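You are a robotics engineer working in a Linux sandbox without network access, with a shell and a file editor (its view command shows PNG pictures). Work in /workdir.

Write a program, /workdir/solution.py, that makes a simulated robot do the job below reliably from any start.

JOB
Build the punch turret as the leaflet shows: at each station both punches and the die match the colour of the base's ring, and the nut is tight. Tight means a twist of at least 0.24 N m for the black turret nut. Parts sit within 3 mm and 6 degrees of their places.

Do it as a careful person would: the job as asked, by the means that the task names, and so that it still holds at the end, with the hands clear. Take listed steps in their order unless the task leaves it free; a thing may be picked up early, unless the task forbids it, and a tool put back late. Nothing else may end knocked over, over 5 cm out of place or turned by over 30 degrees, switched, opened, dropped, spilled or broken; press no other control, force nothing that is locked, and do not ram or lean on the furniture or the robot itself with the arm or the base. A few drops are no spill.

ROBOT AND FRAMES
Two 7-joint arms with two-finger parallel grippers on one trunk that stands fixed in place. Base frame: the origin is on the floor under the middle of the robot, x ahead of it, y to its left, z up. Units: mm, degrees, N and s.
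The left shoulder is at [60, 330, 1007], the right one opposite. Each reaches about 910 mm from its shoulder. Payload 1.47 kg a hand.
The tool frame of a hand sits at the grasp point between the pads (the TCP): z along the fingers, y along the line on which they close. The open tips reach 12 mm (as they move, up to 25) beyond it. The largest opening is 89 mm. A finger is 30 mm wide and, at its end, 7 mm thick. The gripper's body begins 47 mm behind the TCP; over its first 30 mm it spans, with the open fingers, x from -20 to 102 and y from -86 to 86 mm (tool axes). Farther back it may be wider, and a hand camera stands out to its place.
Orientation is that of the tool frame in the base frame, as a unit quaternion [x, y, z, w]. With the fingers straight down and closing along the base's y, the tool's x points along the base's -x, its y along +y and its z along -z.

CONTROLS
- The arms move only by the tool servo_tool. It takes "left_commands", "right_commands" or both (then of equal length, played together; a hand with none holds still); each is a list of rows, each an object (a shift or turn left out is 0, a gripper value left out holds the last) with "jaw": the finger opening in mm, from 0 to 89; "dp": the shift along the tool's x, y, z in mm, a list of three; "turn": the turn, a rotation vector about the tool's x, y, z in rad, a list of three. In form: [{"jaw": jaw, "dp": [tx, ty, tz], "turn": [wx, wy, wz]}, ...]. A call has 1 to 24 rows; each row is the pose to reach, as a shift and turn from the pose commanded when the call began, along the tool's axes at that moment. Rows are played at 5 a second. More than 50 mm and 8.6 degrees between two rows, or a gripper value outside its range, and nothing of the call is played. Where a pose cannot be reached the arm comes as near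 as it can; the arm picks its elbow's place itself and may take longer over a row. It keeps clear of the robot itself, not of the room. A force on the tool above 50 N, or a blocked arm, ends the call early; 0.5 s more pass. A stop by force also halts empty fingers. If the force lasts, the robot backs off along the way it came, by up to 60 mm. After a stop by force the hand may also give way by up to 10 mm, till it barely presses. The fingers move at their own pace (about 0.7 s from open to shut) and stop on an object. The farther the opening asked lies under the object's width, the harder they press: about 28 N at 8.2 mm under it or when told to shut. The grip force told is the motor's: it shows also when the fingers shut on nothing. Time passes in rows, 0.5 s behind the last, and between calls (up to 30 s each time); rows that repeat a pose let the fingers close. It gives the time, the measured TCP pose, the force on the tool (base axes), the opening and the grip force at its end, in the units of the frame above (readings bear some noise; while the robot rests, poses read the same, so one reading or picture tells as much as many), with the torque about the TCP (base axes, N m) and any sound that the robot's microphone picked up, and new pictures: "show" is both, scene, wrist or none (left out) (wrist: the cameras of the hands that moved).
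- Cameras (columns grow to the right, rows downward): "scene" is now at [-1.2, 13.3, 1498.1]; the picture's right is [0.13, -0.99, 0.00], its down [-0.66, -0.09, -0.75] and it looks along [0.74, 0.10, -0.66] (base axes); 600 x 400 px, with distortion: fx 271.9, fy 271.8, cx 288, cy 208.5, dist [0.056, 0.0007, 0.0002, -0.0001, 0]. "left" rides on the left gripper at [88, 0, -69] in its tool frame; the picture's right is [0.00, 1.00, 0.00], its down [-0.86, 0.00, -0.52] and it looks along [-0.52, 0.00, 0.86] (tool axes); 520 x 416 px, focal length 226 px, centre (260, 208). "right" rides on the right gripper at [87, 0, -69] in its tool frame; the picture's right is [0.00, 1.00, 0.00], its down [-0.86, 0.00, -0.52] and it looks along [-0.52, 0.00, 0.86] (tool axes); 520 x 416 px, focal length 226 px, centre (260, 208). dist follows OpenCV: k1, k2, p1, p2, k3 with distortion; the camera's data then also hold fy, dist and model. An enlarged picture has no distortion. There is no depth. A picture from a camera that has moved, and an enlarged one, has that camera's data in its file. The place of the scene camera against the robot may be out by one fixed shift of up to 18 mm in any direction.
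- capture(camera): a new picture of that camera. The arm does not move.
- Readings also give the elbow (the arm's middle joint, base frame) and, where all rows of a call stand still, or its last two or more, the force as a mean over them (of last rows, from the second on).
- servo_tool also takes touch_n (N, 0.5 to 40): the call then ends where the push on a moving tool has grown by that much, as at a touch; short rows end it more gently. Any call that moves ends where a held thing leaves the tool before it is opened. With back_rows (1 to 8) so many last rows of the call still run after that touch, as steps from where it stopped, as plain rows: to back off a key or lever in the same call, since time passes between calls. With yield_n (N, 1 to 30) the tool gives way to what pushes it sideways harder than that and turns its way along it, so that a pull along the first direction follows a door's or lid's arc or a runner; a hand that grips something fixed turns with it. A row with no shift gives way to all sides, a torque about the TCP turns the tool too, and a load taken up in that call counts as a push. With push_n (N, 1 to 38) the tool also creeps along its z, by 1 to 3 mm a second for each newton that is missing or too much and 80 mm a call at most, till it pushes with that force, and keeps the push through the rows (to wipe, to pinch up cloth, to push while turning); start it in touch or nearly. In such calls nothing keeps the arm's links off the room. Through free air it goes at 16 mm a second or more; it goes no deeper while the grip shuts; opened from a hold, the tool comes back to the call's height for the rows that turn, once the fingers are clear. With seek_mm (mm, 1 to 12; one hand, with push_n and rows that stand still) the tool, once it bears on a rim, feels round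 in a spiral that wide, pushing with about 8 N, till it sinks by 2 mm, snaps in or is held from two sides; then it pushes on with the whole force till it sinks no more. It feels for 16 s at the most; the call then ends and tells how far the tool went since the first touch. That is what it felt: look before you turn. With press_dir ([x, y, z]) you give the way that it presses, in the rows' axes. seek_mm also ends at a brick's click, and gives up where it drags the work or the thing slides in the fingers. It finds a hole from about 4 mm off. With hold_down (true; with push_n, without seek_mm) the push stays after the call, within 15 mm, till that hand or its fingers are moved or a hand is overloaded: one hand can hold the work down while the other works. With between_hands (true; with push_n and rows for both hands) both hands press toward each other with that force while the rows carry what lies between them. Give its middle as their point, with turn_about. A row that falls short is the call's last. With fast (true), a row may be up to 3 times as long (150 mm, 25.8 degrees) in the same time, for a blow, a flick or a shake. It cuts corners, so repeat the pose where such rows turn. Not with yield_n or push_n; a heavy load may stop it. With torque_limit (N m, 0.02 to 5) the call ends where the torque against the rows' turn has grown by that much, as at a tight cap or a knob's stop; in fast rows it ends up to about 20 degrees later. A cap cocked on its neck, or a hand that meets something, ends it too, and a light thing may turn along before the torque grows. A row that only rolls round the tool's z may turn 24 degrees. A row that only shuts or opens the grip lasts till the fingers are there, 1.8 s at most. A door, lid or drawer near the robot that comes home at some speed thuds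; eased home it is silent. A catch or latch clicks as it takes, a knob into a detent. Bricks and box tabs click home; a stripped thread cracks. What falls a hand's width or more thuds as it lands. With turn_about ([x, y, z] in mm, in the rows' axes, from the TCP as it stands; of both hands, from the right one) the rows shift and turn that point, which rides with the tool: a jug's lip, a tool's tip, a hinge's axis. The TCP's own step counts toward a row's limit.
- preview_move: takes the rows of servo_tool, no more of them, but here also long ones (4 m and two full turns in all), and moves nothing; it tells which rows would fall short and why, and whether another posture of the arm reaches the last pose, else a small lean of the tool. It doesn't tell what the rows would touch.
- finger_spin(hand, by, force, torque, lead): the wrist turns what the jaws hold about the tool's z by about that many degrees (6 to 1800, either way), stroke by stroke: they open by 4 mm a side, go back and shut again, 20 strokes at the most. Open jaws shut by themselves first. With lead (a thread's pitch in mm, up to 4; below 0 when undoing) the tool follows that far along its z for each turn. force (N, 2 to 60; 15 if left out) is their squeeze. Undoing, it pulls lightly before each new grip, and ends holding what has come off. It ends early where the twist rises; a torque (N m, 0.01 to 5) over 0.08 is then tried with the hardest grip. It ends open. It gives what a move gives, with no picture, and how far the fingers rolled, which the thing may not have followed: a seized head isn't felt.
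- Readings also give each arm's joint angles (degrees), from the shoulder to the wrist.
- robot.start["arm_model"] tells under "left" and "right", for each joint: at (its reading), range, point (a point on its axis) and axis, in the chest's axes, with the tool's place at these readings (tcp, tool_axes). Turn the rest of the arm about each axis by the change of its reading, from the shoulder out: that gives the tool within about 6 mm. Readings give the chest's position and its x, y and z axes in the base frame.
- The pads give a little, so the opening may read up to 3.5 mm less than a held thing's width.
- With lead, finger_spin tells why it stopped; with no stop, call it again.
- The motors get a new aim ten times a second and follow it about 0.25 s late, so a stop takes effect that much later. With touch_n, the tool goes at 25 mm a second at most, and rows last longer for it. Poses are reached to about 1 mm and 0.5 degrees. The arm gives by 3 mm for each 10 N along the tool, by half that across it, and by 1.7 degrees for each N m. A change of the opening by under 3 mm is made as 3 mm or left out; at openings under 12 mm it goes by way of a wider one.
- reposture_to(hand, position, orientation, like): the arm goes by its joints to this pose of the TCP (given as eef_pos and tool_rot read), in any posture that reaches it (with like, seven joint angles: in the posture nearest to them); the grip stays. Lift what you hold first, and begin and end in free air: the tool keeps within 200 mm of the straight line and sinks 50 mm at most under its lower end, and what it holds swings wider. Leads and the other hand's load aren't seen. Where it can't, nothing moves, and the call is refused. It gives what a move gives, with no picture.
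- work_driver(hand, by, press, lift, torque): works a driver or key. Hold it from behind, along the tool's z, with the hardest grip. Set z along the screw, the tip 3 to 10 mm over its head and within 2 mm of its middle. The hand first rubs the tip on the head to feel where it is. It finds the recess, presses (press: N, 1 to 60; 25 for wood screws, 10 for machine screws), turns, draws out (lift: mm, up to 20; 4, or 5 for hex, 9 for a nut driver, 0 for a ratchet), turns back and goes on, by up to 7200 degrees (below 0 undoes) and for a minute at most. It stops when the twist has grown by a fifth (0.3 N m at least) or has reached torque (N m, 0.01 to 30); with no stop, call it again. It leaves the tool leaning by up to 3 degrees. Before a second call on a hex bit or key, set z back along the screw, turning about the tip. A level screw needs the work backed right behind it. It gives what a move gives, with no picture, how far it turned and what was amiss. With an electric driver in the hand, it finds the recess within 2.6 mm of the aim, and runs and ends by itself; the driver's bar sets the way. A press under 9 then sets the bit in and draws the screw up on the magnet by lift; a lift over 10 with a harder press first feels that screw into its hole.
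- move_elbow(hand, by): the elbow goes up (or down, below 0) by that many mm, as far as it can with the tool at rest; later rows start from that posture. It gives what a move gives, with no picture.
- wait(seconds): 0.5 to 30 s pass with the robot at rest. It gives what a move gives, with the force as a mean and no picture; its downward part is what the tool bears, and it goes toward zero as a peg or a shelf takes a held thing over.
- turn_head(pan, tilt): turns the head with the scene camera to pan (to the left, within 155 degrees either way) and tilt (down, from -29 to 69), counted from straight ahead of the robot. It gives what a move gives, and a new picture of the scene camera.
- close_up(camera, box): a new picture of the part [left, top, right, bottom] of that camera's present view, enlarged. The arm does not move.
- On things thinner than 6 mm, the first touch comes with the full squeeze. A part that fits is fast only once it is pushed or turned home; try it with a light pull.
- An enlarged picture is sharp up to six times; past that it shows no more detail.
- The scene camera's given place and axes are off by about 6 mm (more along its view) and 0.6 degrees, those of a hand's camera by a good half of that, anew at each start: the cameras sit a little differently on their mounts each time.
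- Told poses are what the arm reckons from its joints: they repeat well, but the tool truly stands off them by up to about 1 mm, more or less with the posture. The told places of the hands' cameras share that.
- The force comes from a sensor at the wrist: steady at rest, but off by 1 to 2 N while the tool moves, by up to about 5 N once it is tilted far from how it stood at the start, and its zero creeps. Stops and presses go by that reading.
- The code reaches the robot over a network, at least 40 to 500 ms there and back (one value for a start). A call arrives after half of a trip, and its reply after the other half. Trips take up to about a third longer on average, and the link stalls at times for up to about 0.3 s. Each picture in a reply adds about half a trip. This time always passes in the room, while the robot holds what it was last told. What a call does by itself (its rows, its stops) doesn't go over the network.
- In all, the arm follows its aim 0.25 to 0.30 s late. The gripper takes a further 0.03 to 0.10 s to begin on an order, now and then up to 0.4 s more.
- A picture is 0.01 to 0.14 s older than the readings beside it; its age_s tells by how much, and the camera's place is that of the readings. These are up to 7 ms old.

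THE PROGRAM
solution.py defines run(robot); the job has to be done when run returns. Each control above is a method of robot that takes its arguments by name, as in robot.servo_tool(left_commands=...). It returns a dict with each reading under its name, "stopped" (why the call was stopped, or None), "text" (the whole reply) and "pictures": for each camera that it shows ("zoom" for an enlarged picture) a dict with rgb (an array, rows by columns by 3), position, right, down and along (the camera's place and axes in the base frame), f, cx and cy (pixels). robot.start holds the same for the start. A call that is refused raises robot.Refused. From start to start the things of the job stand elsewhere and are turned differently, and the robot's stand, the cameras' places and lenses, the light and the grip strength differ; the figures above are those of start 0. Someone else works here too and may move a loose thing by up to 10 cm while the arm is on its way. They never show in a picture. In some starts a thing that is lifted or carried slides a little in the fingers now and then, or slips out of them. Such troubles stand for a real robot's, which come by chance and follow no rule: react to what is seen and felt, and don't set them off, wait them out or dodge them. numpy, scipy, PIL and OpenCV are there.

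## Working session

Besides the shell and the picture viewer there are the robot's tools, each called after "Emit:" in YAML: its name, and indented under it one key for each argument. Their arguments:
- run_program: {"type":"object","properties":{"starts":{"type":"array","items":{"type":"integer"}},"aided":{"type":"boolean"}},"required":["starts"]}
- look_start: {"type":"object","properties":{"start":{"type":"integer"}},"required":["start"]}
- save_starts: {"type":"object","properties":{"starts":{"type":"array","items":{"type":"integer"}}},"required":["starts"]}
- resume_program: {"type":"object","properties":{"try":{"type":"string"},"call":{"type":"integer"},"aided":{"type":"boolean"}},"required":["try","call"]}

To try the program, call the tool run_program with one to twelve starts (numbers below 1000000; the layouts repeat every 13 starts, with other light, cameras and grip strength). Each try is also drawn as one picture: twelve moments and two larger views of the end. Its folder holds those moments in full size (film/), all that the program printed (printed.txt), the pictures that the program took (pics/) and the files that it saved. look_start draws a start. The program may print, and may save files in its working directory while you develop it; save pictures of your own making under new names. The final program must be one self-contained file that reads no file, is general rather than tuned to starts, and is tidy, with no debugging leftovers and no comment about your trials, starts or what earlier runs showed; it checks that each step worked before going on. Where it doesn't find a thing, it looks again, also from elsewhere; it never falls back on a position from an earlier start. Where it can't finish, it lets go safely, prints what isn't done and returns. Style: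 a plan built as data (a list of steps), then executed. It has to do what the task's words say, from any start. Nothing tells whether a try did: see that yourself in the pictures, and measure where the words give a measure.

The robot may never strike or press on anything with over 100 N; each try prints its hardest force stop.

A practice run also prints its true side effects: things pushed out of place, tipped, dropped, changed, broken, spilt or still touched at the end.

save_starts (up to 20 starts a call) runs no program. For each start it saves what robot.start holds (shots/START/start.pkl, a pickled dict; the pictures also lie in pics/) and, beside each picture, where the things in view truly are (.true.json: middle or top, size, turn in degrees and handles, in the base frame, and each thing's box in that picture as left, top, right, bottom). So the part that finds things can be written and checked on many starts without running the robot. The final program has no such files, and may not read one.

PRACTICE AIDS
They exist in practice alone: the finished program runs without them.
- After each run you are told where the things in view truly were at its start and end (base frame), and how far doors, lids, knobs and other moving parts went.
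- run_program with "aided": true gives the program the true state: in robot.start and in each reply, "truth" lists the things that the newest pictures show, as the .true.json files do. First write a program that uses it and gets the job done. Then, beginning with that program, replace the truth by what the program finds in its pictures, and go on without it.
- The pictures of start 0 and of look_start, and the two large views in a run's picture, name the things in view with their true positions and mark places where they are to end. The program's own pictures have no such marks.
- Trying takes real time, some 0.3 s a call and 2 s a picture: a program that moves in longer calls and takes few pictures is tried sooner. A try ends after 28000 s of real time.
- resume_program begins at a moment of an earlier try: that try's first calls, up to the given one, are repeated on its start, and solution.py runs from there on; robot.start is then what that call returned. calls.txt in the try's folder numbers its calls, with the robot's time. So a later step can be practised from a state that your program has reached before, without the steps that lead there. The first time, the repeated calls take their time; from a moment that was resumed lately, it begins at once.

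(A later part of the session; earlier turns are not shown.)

```bash
cd /workdir; cat src/70_job.py src/90_run.py; cat dev/spy.py; cat dev/mk.sh dev/ed.py dev/data.py
```

```text
NUT_PITCH, NUT_TORQUE = 1.5, 0.35


class Job:
    """The actions of the plan.  Each checks its result and raises a Setback where it must be repeated."""

    def __init__(self, robot):
        self.robot, self.bench = robot, Bench()
        self.arms = [Arm(robot, side) for side in ('left', 'right')]
        self.lookout, self.planner = Lookout(robot, self.bench, self.arms), Planner(self.bench, self.arms)
        self.colours, self.chosen = None, {}

    def calibrate(self, side):
        self.lookout.calibrate(next(arm for arm in self.arms if arm.side == side))

    def survey(self):
        self.lookout.survey()

    def read_rings(self):
        self.find_turret()
        self.colours = self.lookout.ring_colours()

    def withdraw(self):
        self.lookout.park()

    def find_turret(self):
        """Looks for the turret if it has been moved."""
        plate = self.bench.turret()[0]
        if plate.lost:
            before = plate.pose
            self.lookout.search(plate)
            plate.pose = Pose([*plate.pose.p[:2], before.p[2]]).spun(plate.pose.yaw)
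            self.bench.carry_along([plate], before)

    def place_base(self):
        """Slides the base by its post to where both hands reach all stations."""
        base = self.bench.base
        self.find_turret()
        for _ in range(5):
            step, twist = (BASE_PLACE.p - base.pose.p) * [1, 1, 0], wrap(BASE_PLACE.yaw - base.pose.yaw, 90)
            if length(step) < 15 and abs(twist) < 5:
                base.pose = Pose(base.pose.p).spun(BASE_PLACE.yaw - twist)
                return
            for share in (1, 0.5):
                goal = base.pose.shifted(step * share).spun(twist * share)
                pick = self.planner.transfer(base, goal, 0, [0])
                if pick:
                    break
            else:
                raise Setback('no hand can get at the post')
            arm = self.grip(base, pick)
            height, unloaded = arm.aim.p[2], arm.force[2]
            for _ in range(6):
                missing = 11 - (unloaded - arm.force[2])
                if abs(missing) > 1.5:
                    arm.shift(UP * missing / 4)
            arm.move(Pose([*goal.p[:2], base.pose.p[2]]).spun(goal.yaw) * base.pose.inverse() * arm.aim, step=4)
            arm.shift(UP * (height - arm.aim.p[2]))
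            self.release(arm)
            base.pose = Pose([*base.pose.p[:2], BENCH_HEIGHT]).spun(base.pose.yaw)
            self.lookout.sight(arm, base, 20, ON_LEVEL)
        raise Setback('the base does not stay in its place')

    def grip(self, part, pick):
        """Closes a hand on a part, looking at it on the way and again just before; gives the arm."""
        arm, planned = pick.arm, part.pose
        slack = STANDING if part.pose.lean < 5 else TUMBLED
        self.lookout.park(but=arm)
        arm.set_jaw(pick.width + 16)
        tool = part.pose * pick.hold
        standoff = UP * 55 + rear_of(tool) * 35 if tool.rot[2, 0] > 0 else UP * 90
        arm.travel(tool.shifted(standoff), self.bench.columns(), pick.posture)
        arm.rest()
        self.lookout.sight(arm, part, 20, slack)
        if length(part.pose.p - planned.p) > 8:
            raise Setback(f'the {part} has shifted')
        arm.move((part.pose * pick.hold).shifted(UP * 25))
        arm.move(part.pose * pick.hold, touch_n=6)
        self.lookout.sight(arm, part, 12, slack)
        if arm.settle(part.pose * pick.hold, within=0.8) > 3:
            raise Setback(f'something is in the way of the hand at the {part}')
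        arm.set_jaw(0)
        if abs(arm.width - pick.width) > 4:
            part.lost = True
            raise Setback(f'the hand did not close on the {part}')
        grasp = arm.pose.inverse() * part.pose
        centred = grasp.shifted([0, -grasp(UP * pick.hold(PAD_MIDDLE)[2])[1], 0])
        arm.load, arm.grasp, arm.load_width = part, centred, arm.width
        return arm

    def lift(self, arm):
        """Lifts the load straight out of whatever it is in or on."""
        part = arm.load
        if not arm.shift(UP * (self.bench.lift_needed(part, part.pose) + 18), step=12):
            raise Setback(f'the {part} is stuck')

    def lower(self, arm, height):
        """Lowers the load until its foot is at a height or bears on something; gives how far it stays over it."""
        for _ in range(2):
            if arm.shift(UP * (height - arm.load.pose.p[2]), step=4, touch_n=6) or arm.load.pose.p[2] < height + 4.5:
                break
        return arm.load.pose.p[2] - height

    def release(self, arm):
        """Opens the hand and draws it back."""
        arm.load = None
        arm.set_jaw(arm.width + 8)
        rear = rear_of(arm.pose) * (arm.pose.rot[2, 0] > 0)
        arm.shift(UP * 12 + rear * 12)
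        arm.shift(UP * 35 + rear * 35)
        arm.rest()

    def set_aside(self, arm, rest=None):
        """Sets the load down on free bench."""
        part, hold = arm.load, arm.grasp.inverse()
        for pose in [rest] if rest else self.planner.rests(part):
            place = self.planner.place(arm, part, hold, arm.width, pose, 6)
            if place:
                arm.travel(pose.spun(place.spin).shifted(UP * 20) * hold, self.bench.columns(part), place.posture)
                self.lower(arm, pose.p[2] - 4)
                self.release(arm)
                part.lost = True
                return
        raise Setback(f'there is no room to set the {part} down')

    def fetch(self, part, seat):
        """Picks a part up for its seat, first moving it to a better place or attitude if need be; gives the arm."""
        fall = HANDLING[part.kind].fall
        for _ in range(3):
            if part.lost:
                self.lookout.search(part)
            self.bench.rest_on_level(part)
            flipped = part.pose.lean > 135
            pick, rest = None if flipped else self.planner.transfer(part, seat, fall), None
            for rest in islice(self.planner.rests(part), 0 if pick else 18):
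                pick = self.planner.transfer(part, rest, 6, flipped=flipped)
                before, part.pose = part.pose, rest
                onward = pick and self.planner.transfer(part, seat, fall)
                part.pose = before
                if onward:
                    break
            if not pick:
                part.lost = True
                raise Setback(f'no hand can get at the {part}')
            arm = self.grip(part, pick)
            self.lift(arm)
            if not rest:
                return arm
            self.set_aside(arm, rest)
        raise Setback(f'the {part} does not come to rest where it can be taken')

    def insert(self, arm, seat):
        """Brings the load over its seat and lowers it home; seat() gives the seat as it is known by then."""
        bench, part = self.bench, arm.load
        fall = HANDLING[part.kind].fall
        place = self.planner.place(arm, part, arm.grasp.inverse(), arm.width, seat(), fall)
        if not place:
            self.set_aside(arm)
            raise Setback(f'the {part} cannot be fitted as it was held')
        entry = bench.lift_needed(part, seat())

        def tool(height):
            return seat().spun(place.spin).shifted(UP * height) * arm.grasp.inverse()

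        def take_aim():
            arm.rest()
            view = arm.look([bench.turret()[0], part], 12)
            return self.lookout.sight_load(arm, view), self.lookout.sight_turret(view)

        hover, columns = tool(entry + HOVER + 8), bench.columns(part)
        if part.kind in PLATES:
            stages = [tool(15).shifted(rear_of(hover) * back) for back in (175, 200)]
            stages += [stage.shifted(UP * 60) for stage in stages]
        else:
            stages = [hover.shifted(rear_of(hover) * back + UP * up) for back, up in ((55, 10), (20, 20))]
        stages = [stage for stage in stages if gaps(stage(arm.body()), columns).min() > 10
                  and arm.posture(stage, columns)[0] is not None]
        arm.travel((stages + [hover])[0], columns, place.posture)
        if not take_aim()[1]:
            bench.turret()[0].lost = True
            raise Setback('the turret is not where it was')
        if part.kind in PLATES:
            arm.travel(tool(entry + HOVER + 5), bench.columns(part), place.posture)
        for _ in range(3):
            arm.move(tool(entry + HOVER))
            for _ in range(3):
                if not take_aim()[0]:
                    raise Setback(f'the {part} cannot be made out in the hand')
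                miss = length((tool(0)(arm.grasp.p) - part.pose.p)[:2])
                arm.settle(tool(entry + 5), arm.grasp.p)
                if miss < 1.5:
                    break
            drop = self.planner.shortfall(part, tool(0), arm.width) if fall else 0
            if drop > fall:
                raise Setback(f'the {part} has slid too far in the hand')
            if self.seat_load(arm, seat().p[2], drop, entry):
                return place.spin
            self.lift(arm)
        raise Setback(f'the {part} does not go into its seat')

    def seat_load(self, arm, height, drop, entry):
        """Lowers the load to some drop over its seat, feeling for the hole if need be; tells whether it is in."""
        part, spare = arm.load, 0 if drop else 3
        enough = height + max(min(drop + 2.5, entry - 3), 4)
        self.lower(arm, height + drop - spare)
        if part.pose.p[2] > enough:
            arm.servo(3 * [{}], push_n=10, seek_mm=4, press_dir=list(-arm.pose.rot[2]))
            arm.aim = arm.pose
        arm.rest()
        self.lookout.sight_load(arm, arm.look([part], 12))
        return part.pose.p[2] < enough + 1

    def square_load(self, arm, yaw):
        """Turns a plate that is held on the post until its stations line up with those below."""
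        part = arm.load
        for _ in range(3):
            twist = wrap(yaw - part.pose.yaw, 90)
            if abs(twist) < 0.4:
                return
            height = part.pose.p[2]
            arm.shift(UP * 4)
            arm.move(part.pose.spun(twist) * part.pose.inverse() * arm.aim)
            self.lower(arm, height - 2)
            self.lookout.sight_load(arm, arm.look([part], 12))

    def is_seated(self, arm, part, seat):
        """Looks whether a part sits where it belongs."""
        view = arm.look([part, self.bench.turret()[0]], 10)
        self.lookout.sight_turret(view)
        if not self.bench.match([part], view, 10, STANDING):
            part.lost = True
            return False
        miss, twist = part.pose.p - seat().p, wrap(part.pose.yaw - seat().yaw, 90)
        if length(miss[:2]) > 2.5 or abs(miss[2]) > 3 or part.pose.lean > 5 or part.kind in PLATES and abs(twist) > 1.2:
            return False
        part.pose = seat().spun(twist) if part.kind in PLATES else seat()
        return True

    def fit(self, kind, station=None):
        """Puts a part of some kind in its place, at a station in the colour of its ring."""
        colour = None if station is None else self.colours[station]
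        spares = [part for part in self.bench.parts if (part.kind, part.colour) == (kind, colour) and not part.fitted]
        part = self.chosen.setdefault((kind, station), min(spares, key=lambda part: (part.lost, part.pose.p[1])))
        seat = partial(self.bench.seat, kind, station)
        self.find_turret()
        arm = next((arm for arm in self.arms if arm.load), None)
        if not arm and part.lost:
            self.lookout.search(part)
        if not arm and length(part.pose.p - seat().p) < 4:
            viewer = self.lookout.go_and_see(part.pose(UP * part.height))
            part.fitted = bool(viewer) and self.is_seated(viewer, part, seat)
        if not part.fitted:
            arm = arm or self.fetch(part, seat())
            self.insert(arm, seat)
            if kind in PLATES:
                self.square_load(arm, seat().yaw)
            self.release(arm)
            part.pose = Pose([*part.pose.p[:2], seat().p[2]], part.pose.rot)
            part.fitted = self.is_seated(arm, part, seat)
        if not part.fitted:
            raise Setback(f'the {part} does not sit right')

    def tighten(self):
        """Spins the nut down onto the guide until it takes the torque, with the pads clear of the guide's hub."""
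        bench, nut, guide = self.bench, self.bench.plate('nut'), self.bench.plate('guide')
        self.find_turret()

        def tool(arm):
            return Pose(guide.pose(UP * (guide.height + 32)), attitude(bearing(guide.pose.p - arm.kin.shoulder), 0))
        arm = min(self.arms, key=lambda arm: arm.posture(tool(arm), bench.columns())[1])
        self.lookout.park(but=arm)
        arm.set_jaw(55)
        aside = rear_of(tool(arm)) * 55 + UP * 25
        arm.travel(tool(arm).shifted(aside), bench.columns())
        arm.rest()
        if not self.lookout.sight_turret(arm.look([guide], 12)):
            guide.lost = True
            raise Setback('the turret is not where it was')
        arm.move(tool(arm).shifted(UP * 25))
        for _ in range(5):
            arm.move(tool(arm), touch_n=6)
            arm.settle(tool(arm))
            arm.note(self.robot.finger_spin(hand=arm.side, by=900, force=20, torque=NUT_TORQUE))
            arm.aim = arm.pose
            if arm.stopped:
                break
        tight = 'torque' in arm.stopped
        arm.set_jaw(55)
        nut.pose = down = guide.pose * Pose(UP * guide.height)
        seen = bench.match([nut], arm.look([nut], 10), 0, ON_AXIS)
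        arm.shift(UP * 25)
        if not (tight and seen and length(nut.pose.p - down.p) < 3):
            nut.pose = bench.seat('nut', None)
            raise Setback('the nut is not down tight')

    def recover(self):
        """Brings the hands into free air after a setback."""
        for arm in self.arms:
            if length(arm.pose.p - arm.home().p) < 15:
                continue
            arm.rest()
            if arm.load is self.bench.base:
                self.release(arm)
            elif arm.load:
                self.lift(arm)
            else:
                if arm.width < 40:
                    arm.set_jaw(45)
                arm.shift(UP * 45, touch_n=10)

    def let_go(self):
        """Sets down whatever is held, and clears the hands."""
        for arm in self.arms:
            if arm.load:
                self.set_aside(arm)
        self.withdraw()
Step = namedtuple('Step', 'title action arguments', defaults=[()])
STATION_NAMES = ('far left', 'near left', 'near right', 'far right')
ATTEMPTS = 8


def at_stations(kind, order):
    return [Step(f'fit the {kind} at the {STATION_NAMES[station]}', Job.fit, (kind, station)) for station in order]


PLAN = [
    Step('calibrate the right hand camera', Job.calibrate, ('right',)),
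    Step('calibrate the left hand camera', Job.calibrate, ('left',)),
    Step('find the parts', Job.survey),
    Step('bring the base within reach', Job.place_base),
    Step('read the colours of the rings', Job.read_rings),
    *at_stations('lower punch', (3, 1, 2, 0)),
    Step('fit the die table', Job.fit, ('die table',)),
    *at_stations('die', (3, 1, 2, 0)),
    Step('fit the spacer', Job.fit, ('spacer',)),
    Step('fit the guide', Job.fit, ('guide',)),
    Step('put the nut on', Job.fit, ('nut',)),
    Step('tighten the nut', Job.tighten),
    *at_stations('upper punch', (0, 3, 1, 2)),
    Step('withdraw the hands', Job.withdraw),
]


def attempt(job, action, *arguments):
    """Carries an action out; tells whether it worked."""
    try:
        action(job, *arguments)
        return True
    except (Setback, job.robot.Refused) as setback:
        print(f'Setback: {setback}')
        return False


def carry_out(job, step):
    for _ in range(ATTEMPTS):
        if attempt(job, step.action, *step.arguments):
            return True
        attempt(job, Job.recover)
    return False


def run(robot):
    job = Job(robot)
    for number, step in enumerate(PLAN):
        if not carry_out(job, step):
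            attempt(job, Job.let_go)
            print('Not done:', '; '.join(step.title for step in PLAN[number:]))
            return
    print('The turret is built.')
# development wrapper: logs, overlays, state for resuming
import pickle,time,traceback,base64,zlib
STATE=None
STOP=99
NAMES={'turret base':'base','silver die table':'die table','blue punch guide':'guide','brass turret spacer':'spacer'}
LOGF=[]; MOVES=[]; IMS=[]; FAILS=[]; SPY=None
def say(*a): LOGF.append(' '.join(str(x) for x in a))
def true_parts(T):
    for t in T or []:
        n=t['name']; k,c=(NAMES[n],None) if n in NAMES else ('nut',None) if 'nut' in n else (n.split(' ',1)[-1],n.split()[0])
        yield k,c,t
def err(part):
    C=[t for k,c,t in true_parts(SPY.truth) if (k,c)==(part.kind,part.colour)]
    if not C: return ''
    t=min(C,key=lambda t:length(t['centre']-part.middle))
    return f"err{(part.middle-t['centre']).round(1)} tilt{t['tilt']}"+(f" dyaw{wrap(part.pose.yaw-t['yaw'],90):.1f}" if part.kind in PLATES else '')
class Spy:
    def __init__(s,r): s.r=r; s.start=r.start; s.Refused=r.Refused; s.n=0; s.t=0; s.q={}; s.truth=None
    def __getattr__(s,n):
        def f(**k):
            s.n+=1
            try: r=getattr(s.r,n)(**k)
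            except s.Refused as e: s.n-=1; say('   refused',n,str(e)[:80],np.round(s.q.get(k.get('hand'),0)),np.round(k.get('like',0))); raise
            if n=='reposture_to':
                q=np.array(r[k['hand']+'_joint angles']); q0=s.q.get(k['hand'],q)
                MOVES.append(f"#{s.n} {k['hand']} dt{r['time']-s.t:.1f} way{abs(q-q0).max():.0f} off{abs(q-k['like']).max():.0f} {np.round(q0)} -> {np.round(k['like'])} got {np.round(q)} at {np.round(k['position'])} {r['stopped']} | "+' '.join(l for l in r['text'].split('head pan')[-1].split('\n')[1:] if not l.startswith('truth'))[:200])
                if abs(q-k['like']).max()>12: say('   OFF',MOVES[-1])
            for h in('left','right'):
                if h+'_joint angles' in r: s.q[h]=np.array(r[h+'_joint angles'])
            s.t=r.get('time',s.t)
            if 'truth' in r and n in('capture','close_up'): s.truth=r['truth']
            side=k.get('hand') or ('left' if 'left_commands' in k else 'right'); extra=r['text'].split('head pan')[-1].split('\n')[1:] if n in('finger_spin','servo_tool') else []
            extra=[l for l in extra if l.strip() and not l.startswith(('truth','picture','pics'))]
            if r.get('stopped') or n=='finger_spin' or 'seek_mm' in k or 'sound' in r['text']: say(f'   #{s.n} {n}',np.round(r[side+'_eef_pos'],1),'F',r[side+'_contact_force'],'w',r[side+'_gripper_width'],(r['stopped'] or '')[:70],' | '.join(extra)[:260] if n=='finger_spin' or 'seek_mm' in k or 'sound' in r['text'] else '')
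            return r
        return f
_vi=View.__init__
def vi(s,picture,mount,reduce=1.0,tool=None,jaw=0): _vi(s,picture,mount,reduce,tool,jaw); s.raw=(picture,reduce,tool,jaw); s.no=SPY.n if SPY else 0
View.__init__=vi
def overlay(v,parts,others,text):
    W,H=390,312; rgb=v.raw[0]['rgb']; s=W/v.size[0]; im=np.zeros((H,W,3),np.uint8); r=cv2.resize(rgb[...,::-1],(W,int(W*rgb.shape[0]/rgb.shape[1])),interpolation=cv2.INTER_AREA)[:H]; im[:len(r)]=r
    P,pl,w,f=v.measure(parts,others,.9)
    if len(P):
        miss=(pl*(P-v.camera.p)).sum(1); g=max(.3,.5*v.pixel_size(parts[0].middle))
        for u,ok in zip((v.project(P)+.5)*s-.5,f&(abs(miss)<2*g)): cv2.circle(im,(int(u[0]*8),int(u[1]*8)),7,(0,255,255) if ok else (255,60,0),-1,cv2.LINE_AA,3)
    cv2.putText(im,text,(4,14),0,.45,(0,0,0),3); cv2.putText(im,text,(4,14),0,.45,(255,255,255),1); IMS.append(cv2.imencode('.jpg',im)[1])
def small(pic): return dict(pic,rgb=cv2.imencode('.jpg',pic['rgb'],[1,95,cv2.IMWRITE_JPEG_SAMPLING_FACTOR,cv2.IMWRITE_JPEG_SAMPLING_FACTOR_444])[1])
def plain(parts): return [(p.kind,p.colour,p.pose and p.pose.p,p.pose and p.pose.rot,p.fitted,p.lost) for p in parts]
def keep(tag,views,bench,parts,extra=None): FAILS.append(dict(tag=tag,no=len(IMS)-1,views=[(small(v.raw[0]),v.raw[1],v.raw[2] and (v.raw[2].p,v.raw[2].rot),v.raw[3],(v.mount.p,v.mount.rot)) for v in views],parts=plain(bench.parts),fixtures=plain(bench.fixtures),idx=[bench.parts.index(p) if p in bench.parts else None for p in parts],own=plain(parts),truth=SPY.truth,extra=extra))
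_align=align; LAST=[None]
def align(parts,views,others,slack,window): sc=_align(parts,views,others,slack,window); LAST[0]=(sc,parts,others); return sc
_match=Bench.match
def match(s,parts,view,*a,**k):
    p0=parts[0].pose; own=plain(parts); ok=_match(s,parts,view,*a,**k); sc,cp,oth=LAST[0]; c=cp[0]
    say(f'  [{len(IMS)}] #{view.no} {c} {sc:.2f}','' if ok else 'NO','d',(c.pose.p-p0.p).round(1),f'lean{c.pose.lean:.1f}',f'yaw{c.pose.yaw:.1f}' if c.kind in PLATES else '',err(c)); overlay(view,cp,oth,f'{len(IMS)} {c} {sc:.2f}')
    if len(FAILS)<500: keep('match',[view],s,parts,(own,a,ok,sc,plain(cp)))
    return ok
Bench.match=match
_hunt=Bench.hunt
def hunt(s,part,views,spots,poses,reach,holder=None):
    F=_hunt(s,part,views,spots,poses,reach,holder)
    if not holder:
        say(f'  [{len(IMS)}] hunt {part}',[(round(float(a),2),part.at(b).middle.round().tolist(),round(b.lean)) for a,b in F[:3]],[(t['centre'],t['tilt']) for k,c,t in true_parts(SPY.truth) if (k,c)==(part.kind,part.colour)])
        g=part.at(F[0][1] if F else part.pose); overlay(most_central(views,g.middle),[g],s.things(part),f'{len(IMS)} hunt {part}')
        if len(FAILS)<500: keep('hunt',views,s,[part],(spots,reach))
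    elif not F or F[0][0]<.6: say('  weak stock',part,F and F[0][0])
    return F
Bench.hunt=hunt
def wrapm(cls,name,after):
    f=getattr(cls,name)
    def g(s,*a,**k): r=f(s,*a,**k); after(s,r,*a,**k); return r
    setattr(cls,name,g)
wrapm(Lookout,'calibrate',lambda s,r,arm:say('  mount',arm.mount.p.round(1),turn_of(arm.mount.rot).round(2),err(s.bench.base)))
wrapm(Job,'grip',lambda s,r,part,pick:say(f'  grip {r.side} w{r.width} h{bearing(r.pose.axis):.0f} c{pick.cost:.1f}',np.degrees(r.joints).round().astype(int)))
wrapm(Job,'seat_load',lambda s,r,arm,h,drop,entry:say(f'  seated {r} over {arm.load.pose.p[2]-h:.1f} drop {drop:.1f} h{bearing(arm.pose.axis):.0f}'))
def attempt(job,action,*arguments):
    try: action(job,*arguments); return True
    except (Setback,job.robot.Refused) as e: say(f'SETBACK #{SPY.n} t{SPY.t:.0f}',e); print('Setback',e); return False
def dump(job): return dict(parts=plain(job.bench.parts),fix=plain(job.bench.fixtures),colours=job.colours,chosen={k:job.bench.parts.index(v) for k,v in job.chosen.items()},mounts=[(m.p,m.rot) for m in [a.mount for a in job.arms]+[job.lookout.mount]],n=SPY.n)
def restore(job,d):
    for p,(k,c,P,R,f,l) in zip(job.bench.parts,d['parts']): p.pose=None if P is None else Pose(P,R); p.fitted,p.lost=f,l
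    job.bench.fixtures=[Part(k,c,Pose(P,R)) for k,c,P,R,f,l in d['fix']]; job.colours=d['colours']; job.chosen={k:job.bench.parts[v] for k,v in d['chosen'].items()}
    job.arms[0].mount,job.arms[1].mount,job.lookout.mount=[Pose(*m) for m in d['mounts']]
ATTEMPTS=5
def hook(job,number): pass
def run(robot):
    global SPY
    np.set_printoptions(suppress=True,linewidth=200); SPY=robot=Spy(robot); first=0; states={}; t0=time.time()
    if STATE:
        first,d=pickle.loads(zlib.decompress(base64.b64decode(STATE))); SPY.n=d['n']; robot.start['pictures']={s:robot.capture(camera=s)['pictures'][s] for s in('left','right')}
        if 'left_eef_pos' not in robot.start: robot.start.update({k:v for k,v in robot.wait(seconds=.5).items() if k!='pictures'})
    job=Job(robot)
    if STATE: restore(job,d)
    try:
        for number,step in list(enumerate(PLAN))[first:STOP]:
            states[number]=dump(job); say(f'== {number} {step.title} #{SPY.n} t{SPY.t:.0f} real{time.time()-t0:.0f}'); hook(job,number)
            if not carry_out(job,step): print('NOT DONE from',step.title); attempt(job,Job.let_go); break
        else: print('built')
    except Exception as e: say(traceback.format_exc()); print('CRASH',repr(e))
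    finally:
        states['end']=states[min(STOP,len(PLAN))]=dump(job); open('log.txt','w').write('\n'.join(LOGF)+'\n'); open('moves.txt','w').write('\n'.join(MOVES)+'\n'); pickle.dump(IMS,open('ims.pkl','wb')); pickle.dump(FAILS,open('fails.pkl','wb')); pickle.dump(states,open('states.pkl','wb'))
python3 - "$@" <<'P'
import glob,sys
open('solution.py','w').write('\n\n'.join(open(f).read() for f in sorted(glob.glob('src/*.py'))+sys.argv[1:]))
P
def rep(f,a,b):
    s=open(f).read(); assert s.count(a)==1,(f,a,s.count(a)); open(f,'w').write(s.replace(a,b))
def between(f,a,b,new):
    s=open(f).read(); i=s.index(a); j=s.index(b,i) if b else len(s); open(f,'w').write(s[:i]+new+s[j:])
import sys,pickle,glob; sys.path.insert(0,'dev')
from vis import *
def load(run): return pickle.load(open(f'runs/{run}/fails.pkl','rb'))
def view_of(v,reduce=None):
    pic,red,tool,jaw,m=v; pic=dict(pic,rgb=cv2.imdecode(pic['rgb'],1)) if pic['rgb'].ndim<3 else pic
    V=View(pic,Pose(*m),reduce or red,tool and Pose(*tool),jaw); V.pic=pic; return V
def part_of(t):
    p=Part(t[0],t[1],None if t[2] is None else Pose(t[2],t[3])); p.fitted,p.lost=t[4:6]; return p
```

```bash
cd /workdir; ls runs | tail -20; cut -c1-220 runs/026_start2/log.txt | head -150
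```

```text
016_start0
016_start1
016_start2
016_start3
017_start0
017_start1
017_start2
017_start3
018_start5
018_start6
018_start7
019_start1
020_start1
021_start1
022_start1
023_start1
024_start1
025_start1
026_start0
026_start2
== 0 calibrate the right hand camera #0 t0 real0
  [0] #10 base 0.98  d [-15.2   4.1   5.7] lean0.5 yaw3.6 err[1.2 4.9 8.1] tilt0 dyaw0.6
  [1] #15 base 1.00  d [-1.5 -3.   6.9] lean0.6 yaw3.4 err[-0.4  2.2  9.2] tilt0 dyaw0.4
  [2] #20 base 0.99  d [-2.6  1.7  5.8] lean0.5 yaw3.5 err[-2.   2.7  8.1] tilt0 dyaw0.5
  [3] #24 base 1.00  d [1.1 0.4 6.2] lean0.6 yaw3.6 err[-1.8  3.6  8.5] tilt0 dyaw0.6
  [4] #29 base 1.00  d [ 5.5 -1.   7.1] lean0.6 yaw3.5 err[3.6 2.9 9.4] tilt0 dyaw0.5
  [5] #33 base 1.00  d [-6.3 -0.3  6.1] lean0.5 yaw3.6 err[-2.1  2.   8.4] tilt0 dyaw0.6
  mount [ 2.  -0.2  4.8] [-0.77 -0.23  0.18] err[-1.   1.7  2.3] tilt0 dyaw0.4
== 1 calibrate the left hand camera #33 t55 real74
  [6] #37 base 1.00  d [-0.5 -3.8  3.5] lean0.3 yaw2.8 err[-0.9 -2.1  5.8] tilt0 dyaw-0.2
  [7] #40 base 1.00  d [0.1 1.8 3.6] lean0.3 yaw2.7 err[-1.  -0.6  5.9] tilt0 dyaw-0.3
  [8] #45 base 1.00  d [-0.1 -2.3  3.7] lean0.2 yaw2.8 err[-1.1 -2.3  6. ] tilt0 dyaw-0.2
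  [9] #49 base 1.00  d [-0.8  1.3  3.3] lean0.3 yaw2.8 err[-1.7 -1.3  5.6] tilt0 dyaw-0.2
  [10] #52 base 1.00  d [-0.2 -0.8  3.4] lean0.3 yaw2.8 err[-1.9 -2.   5.7] tilt0 dyaw-0.2
  mount [1.1 0.5 3.6] [ 0.08 -0.31 -0.09] err[-0.8 -1.3  2.3] tilt0 dyaw-0.1
== 2 find the parts #52 t87 real108
  [11] #56 base 1.00  d [8.7 0.5 9. ] lean0.5 yaw2.6 err[ 7.  -0.5 11.3] tilt0 dyaw-0.4
== 3 bring the base within reach #58 t89 real126
  [12] #62 base 0.98  d [ 0.   3.1 -0.2] lean0.2 yaw3.5 err[-0.4  1.8  2.1] tilt0 dyaw0.5
  [13] #65 base 0.95  d [0.4 0.4 0.4] lean0.1 yaw3.5 err[-0.3  2.1  2.5] tilt0 dyaw0.5
  grip right w20.0 h94 c2.8 [  19   27    9   92   68   55 -107]
  [14] #76 base 0.96  d [0.5 0.2 1.9] lean0.1 yaw-2.3 err[-1.   2.7  1.9] tilt0 dyaw0.7
== 4 read the colours of the rings #76 t119 real164
  [15] #79 base 0.99  d [ 0.  -0.2  0.4] lean0.1 yaw-2.3 err[-1.   2.9  2.3] tilt0 dyaw0.7
== 5 fit the lower punch at the far right #79 t122 real167
  [16] #84 green lower punch 0.83  d [-1.8  4.7  4.7] lean0.3  err[-1.5  3.3  4.7] tilt0
  [17] #87 green lower punch 0.73  d [ 0.6 -0.3 -1.3] lean0.4  err[-0.7  2.9  3.4] tilt0
  grip right w18.8 h0 c11.3 [  0  17  44 134  64 -49 -41]
  [18] #97 green lower punch 0.52 NO d [-0.5  6.1  2.4] lean0.7  err[-1.3  8.2 29.7] tilt1
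  [19] #97 green lower punch 0.86  d [-0.3 12.1 -0.8] lean15.0  err[ 0.6  3.1 24.9] tilt1
  [20] #97 base 0.99  d [ 0.3  0.3 -0. ] lean0.2 yaw-2.3 err[-0.6  3.3  2.3] tilt0 dyaw0.7
  [21] #100 green lower punch 0.85  d [-0.8  0.9  0.2] lean0.2  err[-2.6 19.2 19.1] tilt40
  [22] #100 base 0.91  d [-0.2  0.6  0.3] lean0.2 yaw-2.3 err[-0.8  3.9  2.6] tilt0 dyaw0.7
  [23] #104 green lower punch 0.45 NO d [ 1.3  1.9 -1. ] lean0.3  err[-2.2 26.4 11.2] tilt61
  [24] #104 green lower punch 0.45 NO d [ 1.6  1.8 -1.2] lean0.5  err[-2.1 26.4 11. ] tilt61
  seated True over -2.4 drop 0.0 h97
  [25] #109 base 1.00  d [ 0.2 -0.2 -0.2] lean0.2 yaw-2.3 err[-0.5  3.8  2.4] tilt0 dyaw0.7
  [26] #109 green lower punch 0.41 NO d [ -4.7 -11.9   1.4] lean0.4  err[ 19.  131.7  10. ] tilt0
SETBACK #109 t164 the green lower punch does not sit right
  [27] hunt green lower punch [(0.62, [551.0, 61.0, 957.0], 0), (0.55, [550.0, 61.0, 954.0], 0), (0.39, [546.0, 65.0, 935.0], 0)] [([588.0, -76.0, 943.0], 0), ([819.0, 224.0, 901.0], 93)]
  [28] hunt green lower punch [(0.42, [538.0, 64.0, 964.0], 1), (0.35, [548.0, 97.0, 922.0], 92), (0.32, [570.0, 82.0, 923.0], 93)] [([588.0, -76.0, 943.0], 0), ([819.0, 224.0, 901.0], 93)]
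  [29] hunt green lower punch [(0.8, [820.0, 221.0, 902.0], 92), (0.77, [819.0, 221.0, 902.0], 91), (0.69, [823.0, 221.0, 902.0], 88)] [([588.0, -76.0, 943.0], 0), ([819.0, 224.0, 901.0], 93)]
  [30] hunt green lower punch [(0.86, [818.0, 222.0, 902.0], 90), (0.83, [818.0, 222.0, 902.0], 90), (0.68, [820.0, 222.0, 903.0], 87)] [([588.0, -76.0, 943.0], 0), ([819.0, 224.0, 901.0], 93)]
  [31] #135 green lower punch 0.82  d [-1.8  0.1  2.5] lean90.6  err[-2.5 -1.5  3.1] tilt93
SETBACK #135 t208 no hand can get at the green lower punch
  [32] hunt green lower punch [(0.72, [818.0, 222.0, 905.0], 88), (0.68, [818.0, 223.0, 905.0], 89), (0.59, [819.0, 222.0, 907.0], 90)] [([588.0, -76.0, 943.0], 0), ([819.0, 224.0, 901.0], 93)]
  [33] hunt green lower punch [(0.85, [818.0, 222.0, 902.0], 90), (0.77, [818.0, 222.0, 903.0], 89), (0.69, [820.0, 222.0, 905.0], 88)] [([588.0, -76.0, 943.0], 0), ([819.0, 224.0, 901.0], 93)]
  [34] #147 green lower punch 0.84  d [-1.5 -0.1  1.9] lean90.6  err[-2.2 -1.8  2.8] tilt93
SETBACK #147 t230 no hand can get at the green lower punch
  [35] hunt green lower punch [(0.75, [817.0, 223.0, 905.0], 87), (0.67, [817.0, 223.0, 906.0], 87), (0.19, [653.0, 89.0, 919.0], 90)] [([588.0, -76.0, 943.0], 0), ([819.0, 224.0, 901.0], 93)]
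  [36] hunt green lower punch [(0.87, [818.0, 222.0, 902.0], 90), (0.82, [818.0, 222.0, 902.0], 90), (0.7, [820.0, 222.0, 904.0], 87)] [([588.0, -76.0, 943.0], 0), ([819.0, 224.0, 901.0], 93)]
  [37] #159 green lower punch 0.80  d [-1.8  0.2  1.8] lean90.4  err[-2.4 -1.4  3. ] tilt93
SETBACK #159 t251 no hand can get at the green lower punch
  [38] hunt green lower punch [(0.84, [818.0, 222.0, 903.0], 88), (0.68, [817.0, 223.0, 907.0], 86), (0.4, [615.0, 117.0, 919.0], 90)] [([588.0, -76.0, 943.0], 0), ([819.0, 224.0, 901.0], 93)]
  [39] hunt green lower punch [(0.86, [819.0, 222.0, 902.0], 90), (0.77, [819.0, 222.0, 902.0], 90), (0.72, [821.0, 222.0, 904.0], 87)] [([588.0, -76.0, 943.0], 0), ([819.0, 224.0, 901.0], 93)]
  [40] #171 green lower punch 0.76  d [-1.3 -0.2  1.5] lean90.4  err[-1.6 -1.3  2.5] tilt93
SETBACK #171 t274 no hand can get at the green lower punch
```

```bash
cd /workdir; cut -c1-240 runs/026_start0/log.txt | sed -n '14,110p'; grep -n "SETBACK\|left the tool" runs/0{19,20,21,23,24,25}_start1/log.txt | cut -c1-200
```

```text
  [10] #50 base 1.00  d [-4.8 -2.4 -9.3] lean0.2 yaw-0.4 err[ 2.2 -5.3 -7.4] tilt0 dyaw-0.4
  mount [-0.   5.3 -9.5] [-0.04 -0.14 -0.06] err[-0.6  0.2  1.8] tilt0 dyaw-0.3
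== 2 find the parts #50 t73 real98
  [11] #54 base 0.99  d [-3.8  1.2  2.8] lean0.2 yaw0.1 err[-4.3  1.2  4.6] tilt0 dyaw0.1
== 3 bring the base within reach #56 t75 real112
  [12] #60 base 0.99  d [ 0.3 -1.7 -0. ] lean0.2 yaw-0.4 err[-0.3 -1.8  1.8] tilt0 dyaw-0.4
  [13] #63 base 1.00  d [-0.1 -0.  -0.1] lean0.3 yaw-0.4 err[-0.4 -2.   1.8] tilt0 dyaw-0.4
  grip right w19.9 h89 c2.7 [  14   29   16   92   66   49 -104]
  [14] #77 base 0.98  d [-0.9 -0.   1.8] lean0.2 yaw-2.9 err[-0.8 -1.3  1.8] tilt0 dyaw0.1
== 4 read the colours of the rings #77 t104 real153
  [15] #80 base 1.00  d [0.2 0.3 0.1] lean0.0 yaw-3.0 err[-0.6 -0.6  1.9] tilt0 dyaw0.0
== 5 fit the lower punch at the far right #80 t106 real157
  [16] #85 green lower punch 0.82  d [-2.1 -0.2  4.1] lean0.4  err[-1.1 -0.6  4.1] tilt0
  [17] #88 green lower punch 0.77  d [ 0.6  0.  -1.6] lean0.1  err[-0.2 -0.5  2.5] tilt0
  grip right w18.9 h0 c9.0 [-20  23  65 136  62 -55 -46]
   refused reposture_to it found no way there; nothing moved [ -59.   37.  106.  117.   98.  -27. -126.] [ -28.   14.   46.  110.   64.   45. -102.]
  [18] #100 green lower punch 0.81  d [-0.3 -0.8  2.1] lean0.9  err[ 0.2 -2.   4. ] tilt0
  [19] #100 base 1.00  d [ 0.2 -0.4  0. ] lean0.0 yaw-3.0 err[-0.4 -1.   1.9] tilt0 dyaw0.0
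  [20] #103 green lower punch 0.84  d [-0.3  0.  -1.1] lean0.4  err[-0.1 -1.2  3.5] tilt0
  [21] #103 base 1.00  d [-0.2  0.2  0. ] lean0.0 yaw-3.0 err[-0.6 -0.9  1.9] tilt0 dyaw0.0
   #106 servo_tool [614.2  52.  967.7] F [0.4, 0.0, -0.4] w 18.9 stopped in row 7 (right hand): the force on the tool changed by as muc 
  [22] #108 green lower punch 0.83  d [ 0.6 -0.1 -0. ] lean0.6  err[-0.6 -1.5  3.2] tilt0
  seated True over 1.3 drop 0.0 h113
  [23] #113 base 1.00  d [-0.  -0.  -0.1] lean0.0 yaw-3.0 err[-0.6 -0.9  1.9] tilt0 dyaw0.0
  [24] #113 green lower punch 0.86  d [-0.5 -0.5  1.4] lean0.1  err[ 0.2 -1.9  3.3] tilt0
== 6 fit the lower punch at the near left #113 t148 real216
  [25] #119 green lower punch 0.81  d [-2.6  0.8  3.3] lean0.4  err[-1.5  1.4  3.3] tilt0
  [26] #122 green lower punch 0.73  d [ 0.4 -0.1 -1.2] lean0.1  err[-0.9  1.1  2. ] tilt0
  grip left w18.9 h-40 c3.0 [ 37  22  -1 124  -9 -26   7]
  [27] #132 green lower punch 0.71  d [-0.7  0.5  1.6] lean0.4  err[-1.5  1.4  4.7] tilt0
  [28] #132 base 0.99  d [-0.7  1.9 -0.4] lean0.0 yaw-2.9 err[-1.4  0.9  1.5] tilt0 dyaw0.1
  [29] #135 green lower punch 0.88  d [ 0.3  0.2 -1.8] lean0.5  err[-1.1  1.5  3.6] tilt1
  [30] #135 base 0.99  d [ 0.1  0.2 -0. ] lean0.0 yaw-2.9 err[-1.3  1.1  1.5] tilt0 dyaw0.1
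   #138 servo_tool [532.9 141.7 969.5] F [-0.7, -0.6, 0.6] w 18.9 stopped in row 7 (left hand): the force on the tool changed by as much 
   #139 servo_tool [532.7 141.9 969.4] F [-0.9, -0.4, 1.1] w 18.9 stopped in row 2 (left hand): the force on the tool changed by as much 
  [31] #141 green lower punch 0.83  d [ 0.4  0.2 -0.2] lean0.4  err[-1.7  1.1  3.1] tilt0
  seated True over 1.6 drop 0.0 h-33
  [32] #146 base 1.00  d [-0.2 -0.  -0.2] lean0.0 yaw-2.9 err[-1.4  1.1  1.3] tilt0 dyaw0.1
  [33] #146 green lower punch 0.86  d [-0.7  0.   1.7] lean0.2  err[-2.2  1.3  3.1] tilt0
== 7 fit the lower punch at the near right #146 t189 real266
  [34] #153 red lower punch 0.87  d [-2.1 -0.8  3.9] lean0.3  err[-0.8 -1.3  3.9] tilt0
  [35] #156 red lower punch 0.79  d [ 0.2  0.4 -1.5] lean0.3  err[-0.4 -0.6  2.3] tilt0
  grip right w18.9 h50 c2.9 [ -35   22   12  121 -101  -54   45]
  [36] #166 red lower punch 0.78  d [-0.  -0.3  1.5] lean0.3  err[-1.3 -1.   3.7] tilt0
  [37] #166 base 0.97  d [ 0.6 -1.8  0.4] lean0.0 yaw-3.0 err[-0.9 -0.7  1.7] tilt0 dyaw0.0
  [38] #169 red lower punch 0.81  d [-0.1  0.3 -1. ] lean0.3  err[-0.9 -1.   2.4] tilt0
  [39] #169 base 0.99  d [0.2 0.3 0.4] lean0.0 yaw-3.0 err[-0.7 -0.4  2.1] tilt0 dyaw0.0
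  [40] #173 red lower punch 0.92  d [-0.5  0.   0.2] lean0.2  err[-0.8 -0.7  3.2] tilt0
  seated True over 1.1 drop 0.0 h42
  [41] #178 base 0.98  d [-0.1 -0.2 -0.2] lean0.0 yaw-3.0 err[-0.8 -0.6  1.9] tilt0 dyaw0.0
  [42] #178 red lower punch 0.84  d [ 0.2 -0.4  1. ] lean0.2  err[-0.5 -1.2  3. ] tilt0
== 8 fit the lower punch at the far left #178 t230 real320
  [43] #184 red lower punch 0.77  d [-2.6  1.4  3.1] lean0.3  err[-1.4  0.9  3.1] tilt0
  [44] #187 red lower punch 0.71  d [ 0.2 -0.2 -1.7] lean0.1  err[-1.   0.4  1.5] tilt0
  grip left w18.9 h-50 c7.2 [ 38  32   9 107  -6 -19  -1]
   OFF #190 left dt2.6 way40 off97 [ 37.  30.  10. 106.  -6. -16.  -0.] -> [ 34.  29.  23. 100.  51. -12. -58.] got [ 40.  28.  -1. 101. -46. -13.  40.] at [ 568. -202. 1013.] None | 
SETBACK #190 t248 the red lower punch slipped out of the left hand
  [45] hunt red lower punch [(0.83, [624.0, -239.0, 909.0], 94), (0.83, [625.0, -239.0, 908.0], 94), (0.82, [624.0, -239.0, 908.0], 93)] [([625.0, -239.0, 909.0], 93), ([542.0, 68.0, 949.0], 0)]
  [46] hunt red lower punch [(0.81, [624.0, -239.0, 910.0], 93), (0.72, [625.0, -238.0, 905.0], 88), (0.64, [624.0, -239.0, 910.0], 93)] [([625.0, -239.0, 909.0], 93), ([542.0, 68.0, 949.0], 0)]
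  [47] #204 red lower punch 0.82  d [ 0.3 -1.7 -2. ] lean90.4  err[-0.6 -1.4  1.5] tilt93
SETBACK #204 t270 no hand can get at the red lower punch
  [48] hunt red lower punch [(0.84, [624.0, -240.0, 909.0], 91), (0.74, [624.0, -240.0, 909.0], 91), (0.67, [624.0, -239.0, 911.0], 92)] [([625.0, -239.0, 909.0], 93), ([542.0, 68.0, 949.0], 0)]
  [49] hunt red lower punch [(0.82, [624.0, -240.0, 911.0], 90), (0.8, [625.0, -240.0, 911.0], 91), (0.69, [624.0, -239.0, 914.0], 91)] [([625.0, -239.0, 909.0], 93), ([542.0, 68.0, 949.0], 0)]
  [50] #217 red lower punch 0.74  d [ 0.8  0.  -0.6] lean91.8  err[ 0.3 -1.2  0.3] tilt93
SETBACK #217 t293 no hand can get at the red lower punch
  [51] hunt red lower punch [(0.88, [626.0, -240.0, 908.0], 91), (0.82, [626.0, -240.0, 908.0], 90), (0.74, [626.0, -237.0, 906.0], 86)] [([625.0, -239.0, 909.0], 93), ([542.0, 68.0, 949.0], 0)]
  [52] hunt red lower punch [(0.86, [625.0, -240.0, 909.0], 91), (0.85, [625.0, -240.0, 909.0], 91), (0.74, [625.0, -238.0, 910.0], 89)] [([625.0, -239.0, 909.0], 93), ([542.0, 68.0, 949.0], 0)]
  [53] #229 red lower punch 0.78  d [-0.6 -1.5  2.7] lean90.2  err[-1.4 -2.6  3. ] tilt93
SETBACK #229 t316 no hand can get at the red lower punch
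  [54] hunt red lower punch [(0.88, [625.0, -240.0, 909.0], 90), (0.78, [626.0, -240.0, 908.0], 91), (0.71, [625.0, -238.0, 909.0], 90)] [([625.0, -239.0, 909.0], 93), ([542.0, 68.0, 949.0], 0)]
  [55] hunt red lower punch [(0.86, [625.0, -240.0, 909.0], 91), (0.83, [625.0, -240.0, 909.0], 91), (0.75, [625.0, -238.0, 911.0], 89)] [([625.0, -239.0, 909.0], 93), ([542.0, 68.0, 949.0], 0)]
  [56] #241 red lower punch 0.80  d [-0.4 -1.7  2.3] lean90.2  err[-1.2 -2.6  3.1] tilt93
SETBACK #241 t340 no hand can get at the red lower punch
runs/019_start1/log.txt:26:SETBACK #88 t125 the colours of the rings are unclear
runs/019_start1/log.txt:29:SETBACK #97 t136 the colours of the rings are unclear
runs/019_start1/log.txt:32:SETBACK #105 t146 the colours of the rings are unclear
runs/019_start1/log.txt:35:SETBACK #113 t155 the colours of the rings are unclear
runs/019_start1/log.txt:38:SETBACK #121 t166 the colours of the rings are unclear
runs/019_start1/log.txt:41:SETBACK #129 t175 the colours of the rings are unclear
runs/019_start1/log.txt:44:SETBACK #137 t185 the colours of the rings are unclear
runs/019_start1/log.txt:47:SETBACK #145 t194 the colours of the rings are unclear
runs/021_start1/log.txt:89:SETBACK #491 t628 the nut slipped out of the left hand
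runs/021_start1/log.txt:101:SETBACK #531 t796 the nut is not where it was
runs/021_start1/log.txt:104:SETBACK #543 t847 the nut is not where it was
runs/021_start1/log.txt:107:SETBACK #551 t860 the nut is not where it was
runs/021_start1/log.txt:110:SETBACK #559 t873 the nut is not where it was
runs/021_start1/log.txt:113:SETBACK #571 t889 the nut is not where it was
runs/021_start1/log.txt:116:SETBACK #580 t903 the nut is not where it was
runs/021_start1/log.txt:119:SETBACK #587 t916 the nut is not where it was
runs/021_start1/log.txt:122:SETBACK #594 t928 the nut is not where it was
runs/025_start1/log.txt:5:   OFF #381 left dt2.5 way74 off55 [ 27. -22. -24.  80. -10.  90.  -0.] -> [ -10.   48.    8.   48.   49.  111. -110.] got [  7.  -7. -11.  99.  41.  72. -74.] at [ 640.  191
runs/025_start1/log.txt:6:   #381 reposture_to [ 574.7  232.7 1201.1] F [3.0, -1.4, -2.6] w 0.0 stopped (left hand): the held thing left the tool; the commanded pose  
runs/025_start1/log.txt:7:SETBACK #381 t493 the red die slipped out of the left hand
runs/025_start1/log.txt:13:SETBACK #405 t528 the hand did not close on the red die
runs/025_start1/log.txt:15:SETBACK #413 t542 the red die is not where it was
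runs/025_start1/log.txt:22:   OFF #438 left dt1.3 way0 off14 [-3. 24.  2. 94. 29. 75. 62.] -> [-8. 21.  7. 80. 27. 89. 70.] got [-3. 24.  2. 94. 29. 75. 62.] at [ 604.  233. 1048.] stopped (left hand)
runs/025_start1/log.txt:23:   #438 reposture_to [604.1 232.6 936.9] F [1.0, -0.5, 0.0] w 0.0 stopped (left hand): the held thing left the tool; the commanded pose  
runs/025_start1/log.txt:24:SETBACK #438 t578 the red die slipped out of the left handgrep: runs/023_start1/log.txt: No such file or directory
grep: runs/024_start1/log.txt: No such file or directory
```

```bash
cd /workdir; sed -n '85,104p' runs/026_start2/calls.txt | cut -c1-250; ls runs/026_start2 runs/026_start2/pics | head -40; grep "#9[0-9] " runs/026_start2/moves.txt | cut -c1-330
```

```text
85 132.2 s servo_tool
86 134.0 s servo_tool
87 134.3 s close_up
88 135.6 s servo_tool
89 136.6 s servo_tool
90 138.0 s servo_tool
91 139.4 s servo_tool
92 142.1 s reposture_to
93 144.2 s reposture_to
94 145.7 s reposture_to
95 147.5 s reposture_to
96 148.8 s wait
97 149.0 s close_up
98 151.0 s servo_tool
99 152.3 s wait
100 152.5 s close_up
101 154.7 s servo_tool
102 156.9 s servo_tool
103 158.2 s wait
104 158.4 s close_up
runs/026_start2:
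calls.txt
fails.pkl
film
film.png
ims.pkl
log.txt
moves.txt
pics
printed.txt
solution.py
states.pkl

runs/026_start2/pics:
000_left.json
000_left.png
000_right.json
000_right.png
000_scene.json
000_scene.png
004_scene.json
004_scene.png
005_zoom.json
005_zoom.png
006_zoom.json
006_zoom.png
007_zoom.json
007_zoom.png
008_zoom.json
008_zoom.png
012_zoom.json
012_zoom.png
018_zoom.json
018_zoom.png
025_zoom.json
025_zoom.png
030_zoom.json
030_zoom.png
036_zoom.json
036_zoom.png
#92 right dt2.7 way40 off5 [ -0.  13.  44. 132.  70. -45. -46.] -> [-33.   7.  78. 113. 102. -43. -85.] got [-28.   6.  74. 112. 103. -43. -86.] at [ 577. -135. 1108.] None | 
#93 right dt2.1 way57 off2 [-28.   6.  74. 112. 103. -43. -86.] -> [-45. -16.  69. 125.  96.  16. -88.] got [-42. -14.  67. 125.  96.  14. -88.] at [ 591.  -90. 1076.] None | 
#94 right dt1.5 way29 off2 [-42. -14.  67. 125.  96.  14. -88.] -> [ -20.    7.   40.  116.   75.   36. -102.] got [ -18.    7.   38.  116.   76.   37. -103.] at [ 606.  -46. 1044.] None | 
#95 right dt1.8 way36 off2 [ -18.    7.   38.  116.   76.   37. -103.] -> [  12.   29.    1.   87.   64.   73. -110.] got [  11.   29.    3.   86.   63.   73. -110.] at [ 621.   -2. 1012.] None | 
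```

```bash
cd /workdir; ls runs; grep -il "left the tool\|slip" runs/*/printed.txt runs/*/log.txt 2>/dev/null; for r in runs/0*; do echo $r $(wc -l < $r/calls.txt); done | tr '\n' ';'
```

```text
002_start0
003_start0
004_start0
005_start0
006_start0
007_start0
008_start0
009_start0
010_start0
011_start0
012_start0
013_start0
014_start0
015_start0
016_start0
016_start1
016_start2
016_start3
017_start0
017_start1
017_start2
017_start3
018_start5
018_start6
018_start7
019_start1
020_start1
021_start1
022_start1
023_start1
024_start1
025_start1
026_start0
026_start2
runs/014_start0/printed.txt
runs/015_start0/printed.txt
runs/017_start0/printed.txt
runs/021_start1/printed.txt
runs/025_start1/printed.txt
runs/026_start0/printed.txt
runs/021_start1/log.txt
runs/025_start1/log.txt
runs/026_start0/log.txt
runs/002_start0 11;runs/003_start0 56;runs/004_start0 53;runs/005_start0 42;runs/006_start0 34;runs/007_start0 30;runs/008_start0 34;runs/009_start0 34;runs/010_start0 34;runs/011_start0 53;runs/012_start0 40;runs/013_start0 190;runs/014_start0 281;runs/015_start0 446;runs/016_start0 11;runs/016_start1 11;runs/016_start2 11;runs/016_start3 11;runs/017_start0 500;runs/017_start1 514;runs/017_start2 122;runs/017_start3 121;runs/018_start5 5;runs/018_start6 9;runs/018_start7 9;runs/019_start1 148;runs/020_start1 262;runs/021_start1 597;runs/022_start1 897;runs/023_start1 366;runs/024_start1;runs/025_start1 442;runs/026_start0 244;runs/026_start2 174;bash: runs/024_start1/calls.txt: No such file or directory
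```

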